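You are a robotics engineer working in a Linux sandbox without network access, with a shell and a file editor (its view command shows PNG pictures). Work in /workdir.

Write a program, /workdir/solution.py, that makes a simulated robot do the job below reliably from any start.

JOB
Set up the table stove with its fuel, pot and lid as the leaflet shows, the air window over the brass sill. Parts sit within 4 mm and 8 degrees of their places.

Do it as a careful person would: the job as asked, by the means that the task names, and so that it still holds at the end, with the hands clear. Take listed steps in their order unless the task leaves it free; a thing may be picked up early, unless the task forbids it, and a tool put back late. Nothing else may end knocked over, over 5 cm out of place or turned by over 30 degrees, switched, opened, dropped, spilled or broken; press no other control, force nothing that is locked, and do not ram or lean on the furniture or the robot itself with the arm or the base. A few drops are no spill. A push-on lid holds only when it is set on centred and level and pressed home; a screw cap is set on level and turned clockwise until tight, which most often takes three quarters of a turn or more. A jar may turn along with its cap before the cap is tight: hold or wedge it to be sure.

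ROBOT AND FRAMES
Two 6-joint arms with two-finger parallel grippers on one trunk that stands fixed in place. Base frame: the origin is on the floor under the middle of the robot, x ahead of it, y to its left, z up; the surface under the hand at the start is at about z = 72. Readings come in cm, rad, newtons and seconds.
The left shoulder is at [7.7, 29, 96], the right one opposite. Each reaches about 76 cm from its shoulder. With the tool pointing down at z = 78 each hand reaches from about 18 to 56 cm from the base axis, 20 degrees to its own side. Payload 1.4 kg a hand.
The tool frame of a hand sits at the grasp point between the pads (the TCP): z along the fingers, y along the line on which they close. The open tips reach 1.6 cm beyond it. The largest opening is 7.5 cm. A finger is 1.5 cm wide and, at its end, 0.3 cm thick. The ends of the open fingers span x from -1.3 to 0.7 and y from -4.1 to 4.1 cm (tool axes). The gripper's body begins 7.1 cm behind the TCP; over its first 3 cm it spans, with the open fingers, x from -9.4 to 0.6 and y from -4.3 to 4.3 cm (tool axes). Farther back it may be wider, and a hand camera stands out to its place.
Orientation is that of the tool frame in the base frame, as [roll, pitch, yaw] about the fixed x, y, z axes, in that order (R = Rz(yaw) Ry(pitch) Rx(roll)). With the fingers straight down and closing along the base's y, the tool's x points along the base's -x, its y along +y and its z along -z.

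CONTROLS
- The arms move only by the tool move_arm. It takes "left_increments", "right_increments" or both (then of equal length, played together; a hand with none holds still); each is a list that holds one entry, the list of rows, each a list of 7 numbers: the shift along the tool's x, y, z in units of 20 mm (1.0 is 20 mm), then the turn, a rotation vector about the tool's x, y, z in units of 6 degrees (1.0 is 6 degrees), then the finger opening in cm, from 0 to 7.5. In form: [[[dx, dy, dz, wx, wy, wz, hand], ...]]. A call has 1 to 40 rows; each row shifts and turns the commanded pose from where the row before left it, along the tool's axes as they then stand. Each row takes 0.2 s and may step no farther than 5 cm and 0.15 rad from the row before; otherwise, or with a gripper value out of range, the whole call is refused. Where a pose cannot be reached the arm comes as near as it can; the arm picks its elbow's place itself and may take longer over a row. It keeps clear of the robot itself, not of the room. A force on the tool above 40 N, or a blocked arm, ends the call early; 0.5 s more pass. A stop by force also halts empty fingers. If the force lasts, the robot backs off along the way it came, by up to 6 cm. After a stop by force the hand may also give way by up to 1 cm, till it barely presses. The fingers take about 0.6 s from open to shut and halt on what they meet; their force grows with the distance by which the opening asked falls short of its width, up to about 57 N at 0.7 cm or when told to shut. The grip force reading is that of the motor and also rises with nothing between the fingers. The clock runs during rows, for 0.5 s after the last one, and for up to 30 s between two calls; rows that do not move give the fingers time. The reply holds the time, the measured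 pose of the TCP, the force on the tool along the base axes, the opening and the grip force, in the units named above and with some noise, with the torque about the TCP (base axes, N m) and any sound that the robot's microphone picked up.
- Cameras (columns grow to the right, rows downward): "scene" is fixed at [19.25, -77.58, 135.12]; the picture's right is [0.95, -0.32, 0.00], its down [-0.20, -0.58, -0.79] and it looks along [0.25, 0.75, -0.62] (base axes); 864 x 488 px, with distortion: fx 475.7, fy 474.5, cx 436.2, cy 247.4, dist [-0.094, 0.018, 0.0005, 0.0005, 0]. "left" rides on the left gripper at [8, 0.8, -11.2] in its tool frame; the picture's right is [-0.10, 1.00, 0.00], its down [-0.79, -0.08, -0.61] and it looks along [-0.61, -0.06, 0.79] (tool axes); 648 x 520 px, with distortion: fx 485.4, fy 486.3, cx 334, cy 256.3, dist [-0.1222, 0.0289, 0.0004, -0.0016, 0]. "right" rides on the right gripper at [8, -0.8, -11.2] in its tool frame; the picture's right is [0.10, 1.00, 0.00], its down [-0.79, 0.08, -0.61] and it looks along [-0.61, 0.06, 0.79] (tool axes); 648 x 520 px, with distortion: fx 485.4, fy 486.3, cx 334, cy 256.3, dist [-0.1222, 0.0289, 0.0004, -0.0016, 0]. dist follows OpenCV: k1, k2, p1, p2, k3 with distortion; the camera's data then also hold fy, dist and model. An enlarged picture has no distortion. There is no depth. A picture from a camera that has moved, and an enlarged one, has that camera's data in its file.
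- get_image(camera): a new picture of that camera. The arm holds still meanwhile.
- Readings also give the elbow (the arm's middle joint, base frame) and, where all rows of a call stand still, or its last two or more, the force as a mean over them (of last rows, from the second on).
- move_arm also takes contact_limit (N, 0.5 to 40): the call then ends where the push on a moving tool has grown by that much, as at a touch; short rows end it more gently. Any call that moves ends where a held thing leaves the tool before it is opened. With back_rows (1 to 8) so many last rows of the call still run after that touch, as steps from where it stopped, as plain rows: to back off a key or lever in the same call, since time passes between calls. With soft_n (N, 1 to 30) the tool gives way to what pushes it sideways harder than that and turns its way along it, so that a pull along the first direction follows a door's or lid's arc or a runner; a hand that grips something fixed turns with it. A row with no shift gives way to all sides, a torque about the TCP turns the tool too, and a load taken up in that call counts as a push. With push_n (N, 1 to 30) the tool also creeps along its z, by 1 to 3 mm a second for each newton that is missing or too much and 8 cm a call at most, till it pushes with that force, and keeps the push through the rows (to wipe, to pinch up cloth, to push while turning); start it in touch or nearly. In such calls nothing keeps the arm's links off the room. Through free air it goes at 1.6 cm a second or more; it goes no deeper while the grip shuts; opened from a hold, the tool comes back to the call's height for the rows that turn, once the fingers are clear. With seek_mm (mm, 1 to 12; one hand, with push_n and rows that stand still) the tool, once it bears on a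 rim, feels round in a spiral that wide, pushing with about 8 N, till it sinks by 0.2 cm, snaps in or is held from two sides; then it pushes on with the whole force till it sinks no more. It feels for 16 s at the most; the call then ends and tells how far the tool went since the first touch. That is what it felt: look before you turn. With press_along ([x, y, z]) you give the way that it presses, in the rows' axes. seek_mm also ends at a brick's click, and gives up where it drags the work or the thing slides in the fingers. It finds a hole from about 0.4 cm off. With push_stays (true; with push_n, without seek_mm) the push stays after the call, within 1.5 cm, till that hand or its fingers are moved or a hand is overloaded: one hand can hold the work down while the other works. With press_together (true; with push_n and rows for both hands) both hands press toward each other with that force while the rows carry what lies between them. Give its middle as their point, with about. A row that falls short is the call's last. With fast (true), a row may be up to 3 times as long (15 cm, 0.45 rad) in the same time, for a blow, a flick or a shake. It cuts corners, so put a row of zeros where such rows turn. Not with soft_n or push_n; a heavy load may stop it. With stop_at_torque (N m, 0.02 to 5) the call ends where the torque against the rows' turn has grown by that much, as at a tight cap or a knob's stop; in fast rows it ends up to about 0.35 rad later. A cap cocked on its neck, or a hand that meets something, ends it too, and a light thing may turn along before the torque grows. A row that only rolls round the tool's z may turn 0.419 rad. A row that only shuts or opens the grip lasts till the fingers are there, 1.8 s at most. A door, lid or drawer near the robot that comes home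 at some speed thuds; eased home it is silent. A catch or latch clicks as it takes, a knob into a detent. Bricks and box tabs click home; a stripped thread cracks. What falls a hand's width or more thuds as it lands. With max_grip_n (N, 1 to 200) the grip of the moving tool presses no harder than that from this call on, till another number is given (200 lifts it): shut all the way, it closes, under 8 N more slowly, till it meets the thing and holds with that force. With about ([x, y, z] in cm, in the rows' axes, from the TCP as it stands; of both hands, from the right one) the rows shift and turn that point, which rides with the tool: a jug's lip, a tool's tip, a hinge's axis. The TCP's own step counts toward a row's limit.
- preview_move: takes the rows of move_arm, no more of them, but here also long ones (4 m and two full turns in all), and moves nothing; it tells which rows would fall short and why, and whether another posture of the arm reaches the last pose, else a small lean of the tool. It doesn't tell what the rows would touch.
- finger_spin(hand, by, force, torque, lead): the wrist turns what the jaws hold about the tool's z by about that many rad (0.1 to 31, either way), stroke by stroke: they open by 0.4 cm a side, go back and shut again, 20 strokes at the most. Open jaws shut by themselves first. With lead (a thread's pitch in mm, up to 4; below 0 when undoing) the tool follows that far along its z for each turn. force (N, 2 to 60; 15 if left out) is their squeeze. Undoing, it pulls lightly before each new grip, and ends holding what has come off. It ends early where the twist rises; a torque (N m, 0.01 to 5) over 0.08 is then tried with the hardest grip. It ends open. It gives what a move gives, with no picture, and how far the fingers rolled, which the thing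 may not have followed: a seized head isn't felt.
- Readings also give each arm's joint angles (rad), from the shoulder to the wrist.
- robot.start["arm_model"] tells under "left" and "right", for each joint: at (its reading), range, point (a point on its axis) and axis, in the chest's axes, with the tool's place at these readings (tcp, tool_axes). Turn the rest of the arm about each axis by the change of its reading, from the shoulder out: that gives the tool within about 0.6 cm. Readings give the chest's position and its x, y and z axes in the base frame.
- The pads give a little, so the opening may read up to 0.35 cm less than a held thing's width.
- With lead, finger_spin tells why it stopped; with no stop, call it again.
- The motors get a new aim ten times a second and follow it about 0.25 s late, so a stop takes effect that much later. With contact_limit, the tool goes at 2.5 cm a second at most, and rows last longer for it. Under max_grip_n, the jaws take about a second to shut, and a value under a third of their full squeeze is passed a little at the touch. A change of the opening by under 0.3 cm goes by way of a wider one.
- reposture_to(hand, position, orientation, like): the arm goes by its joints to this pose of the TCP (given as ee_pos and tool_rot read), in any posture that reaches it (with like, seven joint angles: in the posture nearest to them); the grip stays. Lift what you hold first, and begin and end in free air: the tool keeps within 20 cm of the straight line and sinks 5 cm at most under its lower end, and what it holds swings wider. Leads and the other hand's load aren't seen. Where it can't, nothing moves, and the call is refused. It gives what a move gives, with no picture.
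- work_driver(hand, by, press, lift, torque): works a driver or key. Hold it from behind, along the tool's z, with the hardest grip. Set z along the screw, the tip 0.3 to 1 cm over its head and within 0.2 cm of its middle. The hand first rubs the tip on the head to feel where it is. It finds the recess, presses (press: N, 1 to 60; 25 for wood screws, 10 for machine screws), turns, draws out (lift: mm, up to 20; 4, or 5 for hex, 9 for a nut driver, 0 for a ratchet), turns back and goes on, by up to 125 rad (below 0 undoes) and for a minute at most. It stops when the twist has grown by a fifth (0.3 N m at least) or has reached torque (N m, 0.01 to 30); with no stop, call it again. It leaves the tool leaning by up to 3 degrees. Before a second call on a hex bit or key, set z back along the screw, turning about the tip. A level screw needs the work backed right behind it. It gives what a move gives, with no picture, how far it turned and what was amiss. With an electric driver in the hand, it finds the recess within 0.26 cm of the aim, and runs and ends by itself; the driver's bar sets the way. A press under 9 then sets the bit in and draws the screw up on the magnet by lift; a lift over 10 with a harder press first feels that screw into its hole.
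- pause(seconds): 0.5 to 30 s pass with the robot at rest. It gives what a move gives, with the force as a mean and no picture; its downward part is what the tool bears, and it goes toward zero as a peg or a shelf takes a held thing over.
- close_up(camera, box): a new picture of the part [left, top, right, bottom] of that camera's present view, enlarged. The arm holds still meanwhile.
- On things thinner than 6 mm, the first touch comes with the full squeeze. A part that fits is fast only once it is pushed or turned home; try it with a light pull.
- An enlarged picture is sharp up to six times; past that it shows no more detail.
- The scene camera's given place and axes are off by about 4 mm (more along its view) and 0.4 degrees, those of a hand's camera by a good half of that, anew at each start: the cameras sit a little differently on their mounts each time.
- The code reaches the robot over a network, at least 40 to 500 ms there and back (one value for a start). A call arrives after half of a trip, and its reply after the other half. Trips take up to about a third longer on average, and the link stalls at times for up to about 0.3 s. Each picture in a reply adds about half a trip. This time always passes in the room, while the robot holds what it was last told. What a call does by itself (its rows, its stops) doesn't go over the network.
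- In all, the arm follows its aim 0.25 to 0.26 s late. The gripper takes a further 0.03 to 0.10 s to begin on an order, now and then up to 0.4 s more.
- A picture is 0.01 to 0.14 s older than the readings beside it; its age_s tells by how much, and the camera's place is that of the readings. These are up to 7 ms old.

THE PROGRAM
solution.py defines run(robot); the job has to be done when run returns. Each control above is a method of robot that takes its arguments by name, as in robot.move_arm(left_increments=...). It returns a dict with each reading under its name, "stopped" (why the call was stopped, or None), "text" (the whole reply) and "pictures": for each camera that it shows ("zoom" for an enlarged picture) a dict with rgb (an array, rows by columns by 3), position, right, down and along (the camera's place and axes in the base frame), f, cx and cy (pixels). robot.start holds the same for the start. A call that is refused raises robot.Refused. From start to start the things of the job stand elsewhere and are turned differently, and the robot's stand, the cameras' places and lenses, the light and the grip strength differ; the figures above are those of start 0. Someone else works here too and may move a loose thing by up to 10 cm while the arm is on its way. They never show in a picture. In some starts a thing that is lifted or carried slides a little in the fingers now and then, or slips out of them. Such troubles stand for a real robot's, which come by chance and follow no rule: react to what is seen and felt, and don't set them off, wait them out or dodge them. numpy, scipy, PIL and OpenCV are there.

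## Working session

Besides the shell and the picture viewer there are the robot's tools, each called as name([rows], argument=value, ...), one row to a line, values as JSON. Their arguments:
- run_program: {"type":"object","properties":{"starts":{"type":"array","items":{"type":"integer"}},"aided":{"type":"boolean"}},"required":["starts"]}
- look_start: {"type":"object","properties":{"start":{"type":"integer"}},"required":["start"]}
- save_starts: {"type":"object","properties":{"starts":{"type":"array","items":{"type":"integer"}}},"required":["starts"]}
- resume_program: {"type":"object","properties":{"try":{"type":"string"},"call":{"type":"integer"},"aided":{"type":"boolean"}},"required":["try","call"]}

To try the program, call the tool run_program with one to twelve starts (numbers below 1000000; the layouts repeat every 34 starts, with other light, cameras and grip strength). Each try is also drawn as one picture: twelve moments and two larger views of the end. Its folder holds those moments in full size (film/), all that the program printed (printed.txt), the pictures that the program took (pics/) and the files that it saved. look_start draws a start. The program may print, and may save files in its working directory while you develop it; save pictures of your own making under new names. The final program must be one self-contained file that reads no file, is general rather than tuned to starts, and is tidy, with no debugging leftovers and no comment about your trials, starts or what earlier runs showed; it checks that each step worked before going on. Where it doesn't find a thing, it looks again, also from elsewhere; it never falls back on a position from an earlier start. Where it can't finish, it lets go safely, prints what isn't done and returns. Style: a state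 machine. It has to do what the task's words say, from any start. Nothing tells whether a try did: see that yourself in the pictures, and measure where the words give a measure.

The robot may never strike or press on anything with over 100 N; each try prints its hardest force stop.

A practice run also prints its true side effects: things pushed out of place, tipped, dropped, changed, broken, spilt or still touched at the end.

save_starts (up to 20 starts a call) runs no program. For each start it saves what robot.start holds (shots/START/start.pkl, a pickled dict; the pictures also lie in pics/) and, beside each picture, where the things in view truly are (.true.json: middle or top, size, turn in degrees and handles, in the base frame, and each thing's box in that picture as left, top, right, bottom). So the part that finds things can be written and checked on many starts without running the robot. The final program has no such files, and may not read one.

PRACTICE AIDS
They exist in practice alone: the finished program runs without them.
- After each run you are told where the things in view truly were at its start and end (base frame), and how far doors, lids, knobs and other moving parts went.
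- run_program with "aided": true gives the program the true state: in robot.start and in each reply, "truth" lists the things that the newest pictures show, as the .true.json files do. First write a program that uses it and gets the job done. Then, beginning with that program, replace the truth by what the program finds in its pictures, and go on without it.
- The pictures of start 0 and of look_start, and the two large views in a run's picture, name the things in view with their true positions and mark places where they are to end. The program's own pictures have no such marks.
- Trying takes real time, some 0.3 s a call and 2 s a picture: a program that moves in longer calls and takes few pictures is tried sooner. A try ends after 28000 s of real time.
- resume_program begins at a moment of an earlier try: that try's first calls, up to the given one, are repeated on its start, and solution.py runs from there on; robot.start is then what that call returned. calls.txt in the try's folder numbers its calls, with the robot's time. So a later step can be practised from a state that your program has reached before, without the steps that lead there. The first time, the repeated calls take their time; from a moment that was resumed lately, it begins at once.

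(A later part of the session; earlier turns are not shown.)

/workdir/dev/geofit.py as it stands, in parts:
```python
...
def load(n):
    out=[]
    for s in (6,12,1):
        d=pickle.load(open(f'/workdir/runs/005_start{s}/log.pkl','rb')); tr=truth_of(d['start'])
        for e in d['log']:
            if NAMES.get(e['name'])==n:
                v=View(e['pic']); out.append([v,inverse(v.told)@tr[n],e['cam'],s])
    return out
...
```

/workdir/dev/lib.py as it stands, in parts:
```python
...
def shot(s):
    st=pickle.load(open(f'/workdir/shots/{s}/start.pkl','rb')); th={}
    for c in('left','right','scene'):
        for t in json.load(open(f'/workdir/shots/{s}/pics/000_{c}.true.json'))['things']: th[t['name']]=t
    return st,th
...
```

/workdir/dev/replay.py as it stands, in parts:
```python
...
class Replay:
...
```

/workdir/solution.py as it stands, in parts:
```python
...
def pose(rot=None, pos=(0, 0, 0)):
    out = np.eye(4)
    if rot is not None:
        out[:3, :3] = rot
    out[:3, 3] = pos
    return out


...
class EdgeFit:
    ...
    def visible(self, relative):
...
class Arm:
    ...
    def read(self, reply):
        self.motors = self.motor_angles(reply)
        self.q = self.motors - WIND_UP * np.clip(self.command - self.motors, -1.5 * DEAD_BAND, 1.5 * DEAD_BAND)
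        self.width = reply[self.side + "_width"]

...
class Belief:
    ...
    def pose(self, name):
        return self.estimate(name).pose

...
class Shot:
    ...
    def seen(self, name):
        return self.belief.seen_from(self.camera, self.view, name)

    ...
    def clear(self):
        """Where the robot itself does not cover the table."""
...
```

```bash
cd /workdir; export OMP_NUM_THREADS=1 OPENBLAS_NUM_THREADS=1; cat > dev/t_tracks.py <<'E'
"""logs every track attempt of a run"""
import sys,pickle,types; sys.path.insert(0,'/workdir/dev')
from replay import *
for run in sys.argv[1:]:
    m=types.ModuleType('sol'); sys.modules['sol']=m; G=m.__dict__
    exec(compile(open(f'/workdir/runs/{run}/solution.py').read(),'sol','exec'),G)
    rec=G['Recorder'](Replay(run)); G['_pack']=lambda r:r; job=G['Job'](rec); G['instrument'](job,rec)
    rows=[]; ms=[]; om=G['EdgeFit'].match
    def match(self,start,doubt):
        r=om(self,start,doubt); ms.append((r.score,r.share,len(self.visible(r.pose)[0]))); return r
    G['EdgeFit'].match=match
    tr=job.eyes.track
    def track(shot,name,restless):
        ms.clear(); px=shot.view.f/np.linalg.norm(shot.seen(name).pose[:3,3]); par=job.belief.parents[name]
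        r=tr(shot,name,restless); rows.append((run,len(rec.log)-1,shot.camera,name,par,restless,r,px,list(ms))); return r
    job.eyes.track=track
    try: job.run()
    except Stop as e: print(run,'stop:',e)
    pickle.dump(rows,open(f'/tmp/tracks_{run}.pkl','wb'))
E
(timeout 570 python3 dev/t_tracks.py 017_start3 017_start6 017_start10 017_start11 017_start12 017_start2 > /tmp/o1 2>&1 &  timeout 570 python3 dev/t_tracks.py 017_start13 017_start14 017_start15 017_start16 017_start17 017_start18 >/tmp/o2 2>&1; wait); tail -n 3 /tmp/o1 /tmp/o2; ls /tmp/tracks_*
```

```text
==> /tmp/o1 <==
Trouble in LIFT: stopped in row 8 (right hand): the held thing left the tool; the commanded pose is now the measured one
Trouble in LOWER: stopped in row 13 (right hand): the arm was blocked; the commanded pose is now the measured one
Not done: stove, trivet, pot, lid

==> /tmp/o2 <==
Trouble in LIFT: stopped in row 9 (left hand): the held thing left the tool; the commanded pose is now the measured one
Trouble in CARRY: stopped in row 11 (left hand): the held thing left the tool; the commanded pose is now the measured one
The stove is set up.
/tmp/tracks_017_start10.pkl
/tmp/tracks_017_start11.pkl
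/tmp/tracks_017_start12.pkl
/tmp/tracks_017_start13.pkl
/tmp/tracks_017_start14.pkl
/tmp/tracks_017_start15.pkl
/tmp/tracks_017_start16.pkl
/tmp/tracks_017_start17.pkl
/tmp/tracks_017_start18.pkl
/tmp/tracks_017_start2.pkl
/tmp/tracks_017_start3.pkl
/tmp/tracks_017_start6.pkl
```

```bash
cd /workdir; cat > /tmp/a.py <<'E'
import pickle,glob,numpy as np
np.set_printoptions(precision=2,suppress=True,linewidth=200)
R=[r for f in glob.glob('/tmp/tracks_*') for r in pickle.load(open(f,'rb'))]
good=[r for r in R if r[0]!='017_start2' or r[1]<219]
for kind in('stack','hand','table'):
  print(kind)
  for n in 'base pan cup tablet stove trivet pot lid'.split():
    rows=[r for r in good if r[3]==n and (kind=='table' and r[4] is None or kind=='hand' and r[4] in('left','right') or kind=='stack' and r[4] not in(None,'left','right'))]
    out=''
    for lo,hi in((.2,.35),(.35,.5),(.5,1.1)):
        s=np.array([r[8][0][0] for r in rows if lo<=r[8][0][1]<hi and r[8][0][2]>=14])
        if len(s): out+=' | n%4d <.3:%3d <.43:%3d min %.2f med %.2f'%(len(s),(s<.3).sum(),(s<.43).sum(),s.min(),np.median(s))
    print('  %-7s'%n,out)
print([(r[0],r[1],r[2],r[3],np.round(r[7]),np.round(r[8],2).tolist()) for r in good if r[4] is not None and r[8][0][1]>.35 and r[8][0][0]<.3])
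print([(r[1],r[2],r[3],np.round(r[8][0],2).tolist()) for r in R if r[0]=='017_start2' and 219<r[1]<290 and r[3] in('cup','tablet') and r[8][0][1]>.2])
E
python3 /tmp/a.py
```

```text
stack
  base    
  pan      | n  39 <.3:  0 <.43:  1 min 0.38 med 0.61 | n  83 <.3:  0 <.43:  0 min 0.45 med 0.61 | n 196 <.3:  0 <.43:  1 min 0.43 med 0.57
  cup      | n  42 <.3:  0 <.43:  4 min 0.40 med 0.51 | n  23 <.3:  0 <.43:  0 min 0.45 med 0.52 | n 189 <.3:  1 <.43:  1 min 0.24 med 0.59
  tablet   | n  29 <.3:  0 <.43:  1 min 0.40 med 0.61 | n  48 <.3:  0 <.43:  0 min 0.45 med 0.65 | n  71 <.3:  0 <.43:  0 min 0.46 med 0.67
  stove    | n  50 <.3:  0 <.43:  0 min 0.54 med 0.63 | n  72 <.3:  0 <.43:  0 min 0.53 med 0.67 | n  44 <.3:  0 <.43:  0 min 0.57 med 0.64
  trivet   | n   8 <.3:  0 <.43:  0 min 0.53 med 0.58 | n   5 <.3:  0 <.43:  0 min 0.53 med 0.56 | n  30 <.3:  0 <.43:  0 min 0.54 med 0.62
  pot      | n  18 <.3:  0 <.43:  0 min 0.46 med 0.74 | n  12 <.3:  0 <.43:  1 min 0.40 med 0.67 | n  46 <.3:  0 <.43:  0 min 0.57 med 0.66
  lid      | n   2 <.3:  0 <.43:  0 min 0.58 med 0.66 | n  43 <.3:  0 <.43:  0 min 0.45 med 0.58
hand
  base    
  pan      | n  88 <.3:  0 <.43:  0 min 0.50 med 0.58
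  cup      | n   1 <.3:  0 <.43:  0 min 0.63 med 0.63 | n  36 <.3:  0 <.43:  0 min 0.54 med 0.62 | n  76 <.3:  0 <.43:  1 min 0.31 med 0.62
  tablet   | n  13 <.3:  0 <.43:  0 min 0.54 med 0.67 | n   6 <.3:  0 <.43:  0 min 0.48 med 0.71 | n  85 <.3:  0 <.43:  0 min 0.56 med 0.70
  stove    | n   2 <.3:  0 <.43:  0 min 0.60 med 0.62 | n  58 <.3:  1 <.43:  1 min 0.27 med 0.57 | n  50 <.3:  0 <.43:  0 min 0.55 med 0.63
  trivet   | n   7 <.3:  0 <.43:  0 min 0.52 med 0.62 | n  67 <.3:  0 <.43:  0 min 0.53 med 0.65
  pot      | n  44 <.3:  0 <.43:  0 min 0.49 med 0.59 | n  33 <.3:  0 <.43:  0 min 0.49 med 0.58
  lid      | n  10 <.3:  0 <.43:  0 min 0.64 med 0.66 | n 101 <.3:  1 <.43:  2 min 0.22 med 0.57
table
  base     | n  92 <.3:  2 <.43:  7 min 0.05 med 0.56 | n 171 <.3:  2 <.43:  7 min 0.10 med 0.58 | n 266 <.3:  0 <.43:  3 min 0.40 med 0.54
  pan      | n   3 <.3:  1 <.43:  1 min 0.20 med 0.45 | n   1 <.3:  0 <.43:  0 min 0.55 med 0.55 | n  79 <.3:  2 <.43:  2 min 0.03 med 0.54
  cup      | n   4 <.3:  0 <.43:  0 min 0.52 med 0.60 | n  10 <.3:  0 <.43:  0 min 0.55 med 0.59 | n  94 <.3:  0 <.43:  1 min 0.42 med 0.57
  tablet   | n  20 <.3:  0 <.43:  0 min 0.55 med 0.68 | n  20 <.3:  0 <.43:  0 min 0.53 med 0.63 | n 132 <.3:  0 <.43:  0 min 0.50 med 0.65
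  stove    | n  60 <.3:  0 <.43:  0 min 0.53 med 0.65 | n  63 <.3:  0 <.43:  0 min 0.47 med 0.61 | n 163 <.3:  0 <.43:  1 min 0.42 med 0.61
  trivet   | n  15 <.3:  0 <.43:  0 min 0.53 med 0.63 | n  11 <.3:  0 <.43:  0 min 0.56 med 0.68 | n  96 <.3:  0 <.43:  0 min 0.44 med 0.61
  pot      | n  46 <.3:  0 <.43:  1 min 0.37 med 0.66 | n  69 <.3:  0 <.43:  0 min 0.53 med 0.63 | n 165 <.3:  0 <.43:  3 min 0.42 med 0.62
  lid      | n  39 <.3:  0 <.43:  3 min 0.40 med 0.57 | n  23 <.3:  0 <.43:  0 min 0.44 med 0.59 | n  93 <.3:  2 <.43:  3 min 0.09 med 0.56
[('017_start18', 302, 'right', 'lid', np.float64(30.0), [[0.22, 0.75, 176.0], [0.7, 0.69, 167.0]]), ('017_start16', 110, 'scene', 'cup', np.float64(5.0), [[0.24, 0.7, 148.0], [0.28, 0.75, 161.0]]), ('017_start2', 218, 'right', 'stove', np.float64(25.0), [[0.27, 0.41, 217.0], [0.23, 0.41, 193.0]])]
[(226, 'right', 'cup', [0.21, 0.23, 53.0]), (226, 'right', 'tablet', [0.29, 0.44, 51.0]), (237, 'right', 'tablet', [0.21, 0.36, 44.0]), (241, 'right', 'tablet', [0.32, 0.42, 50.0]), (253, 'right', 'cup', [0.18, 0.31, 69.0]), (253, 'right', 'tablet', [0.22, 0.51, 58.0]), (260, 'left', 'cup', [0.13, 0.48, 102.0]), (260, 'left', 'tablet', [0.16, 0.73, 83.0]), (263, 'right', 'tablet', [0.31, 0.34, 41.0]), (274, 'right', 'cup', [0.22, 0.29, 64.0]), (274, 'right', 'tablet', [0.25, 0.54, 66.0]), (281, 'left', 'cup', [0.19, 0.6, 125.0]), (281, 'left', 'tablet', [0.16, 0.67, 74.0]), (287, 'left', 'cup', [0.19, 0.62, 122.0]), (287, 'left', 'tablet', [0.24, 0.73, 77.0])]
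```

```bash
cd /workdir; cat dev/ed.py; grep -n "look 299\|look 302\|look 303" runs/017_start18/log.txt | cut -c1-200; cp -r dev/src dev/old/src_017; cat dev/summ.py
```

```text
def sub(f,*pairs):
    p='/workdir/dev/'+f if f.startswith('tail') else '/workdir/dev/src/'+f; s=open(p).read()
    for a,b in zip(pairs[::2],pairs[1::2]):
        assert s.count(a)==1,(f,a,s.count(a)); s=s.replace(a,b)
    open(p,'w').write(s)
def between(f,a,b,new):
    p='/workdir/dev/src/'+f; s=open(p).read(); assert s.count(a)==1,(a,s.count(a)); i=s.index(a); j=s.index(b,i+len(a)) if b else len(s)
    open(p,'w').write(s[:i]+new+s[j:])
358:   look 299 right f485 li0.65/0.7   rel [-0.09 -0.2  16.77] true [-0.1 -0.1 16.8] tilt 0.3/0
361:   look 302 right f485 li0.70/0.7   rel [-0.08  0.03 16.44] true [-0.1  0.1 16.4] tilt 0.6/1
362:   look 303 left f779 po0.63/0.5 li0.51/0.9   rel [-0.04  0.01 16.38] true [-0.1  0.1 16.4] tilt 1.2/1
import sys,re,glob
for f in sorted(sum((glob.glob(f'/workdir/runs/{a}*/log.txt') for a in sys.argv[1:]),[])):
    out='';part=None;downs=0;t=0;last=''
    for l in open(f):
        m=re.match(r"([A-Z]+) \[(?:'(\w+)')?\] call (\d+) t=(\d+)",l)
        if m:
            if downs: out+=str(downs); downs=0
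            if m[1]=='RELEASE' or m[1]=='ALIGN' and prev=='LOWER' or m[1]=='FIND' and prev=='CHECK': out+='(%s)'%last
            if m[2]!=part and m[1]!='SURVEY': out+='\n  %s@%s t%s:'%(m[2],m[3],m[4]); part=m[2]
            prev=m[1]; out+=' '+{'RELEASE':'rel','RECOVER':'RECOVER','RETIRE':'end'}.get(m[1],m[1][:2].lower())
        elif l.startswith('  plan'): w=l.split(); out+='[%s %s %s t%s]'%(w[1][0],w[3],'' if w[5]=='True' else 'RELAY',w[7])
        elif 'down miss' in l: downs+=1
        elif l.startswith('  !!'): out+=' !!'+l[5:90].strip()+'!!'
        elif 'offs mean' in l: m=re.search(r'max xy (\S+) z (\S+)\.\.(\S+)',l); last='%s %s'%(m[1],m[3])
    print(f.split('/')[-2]+out)
```

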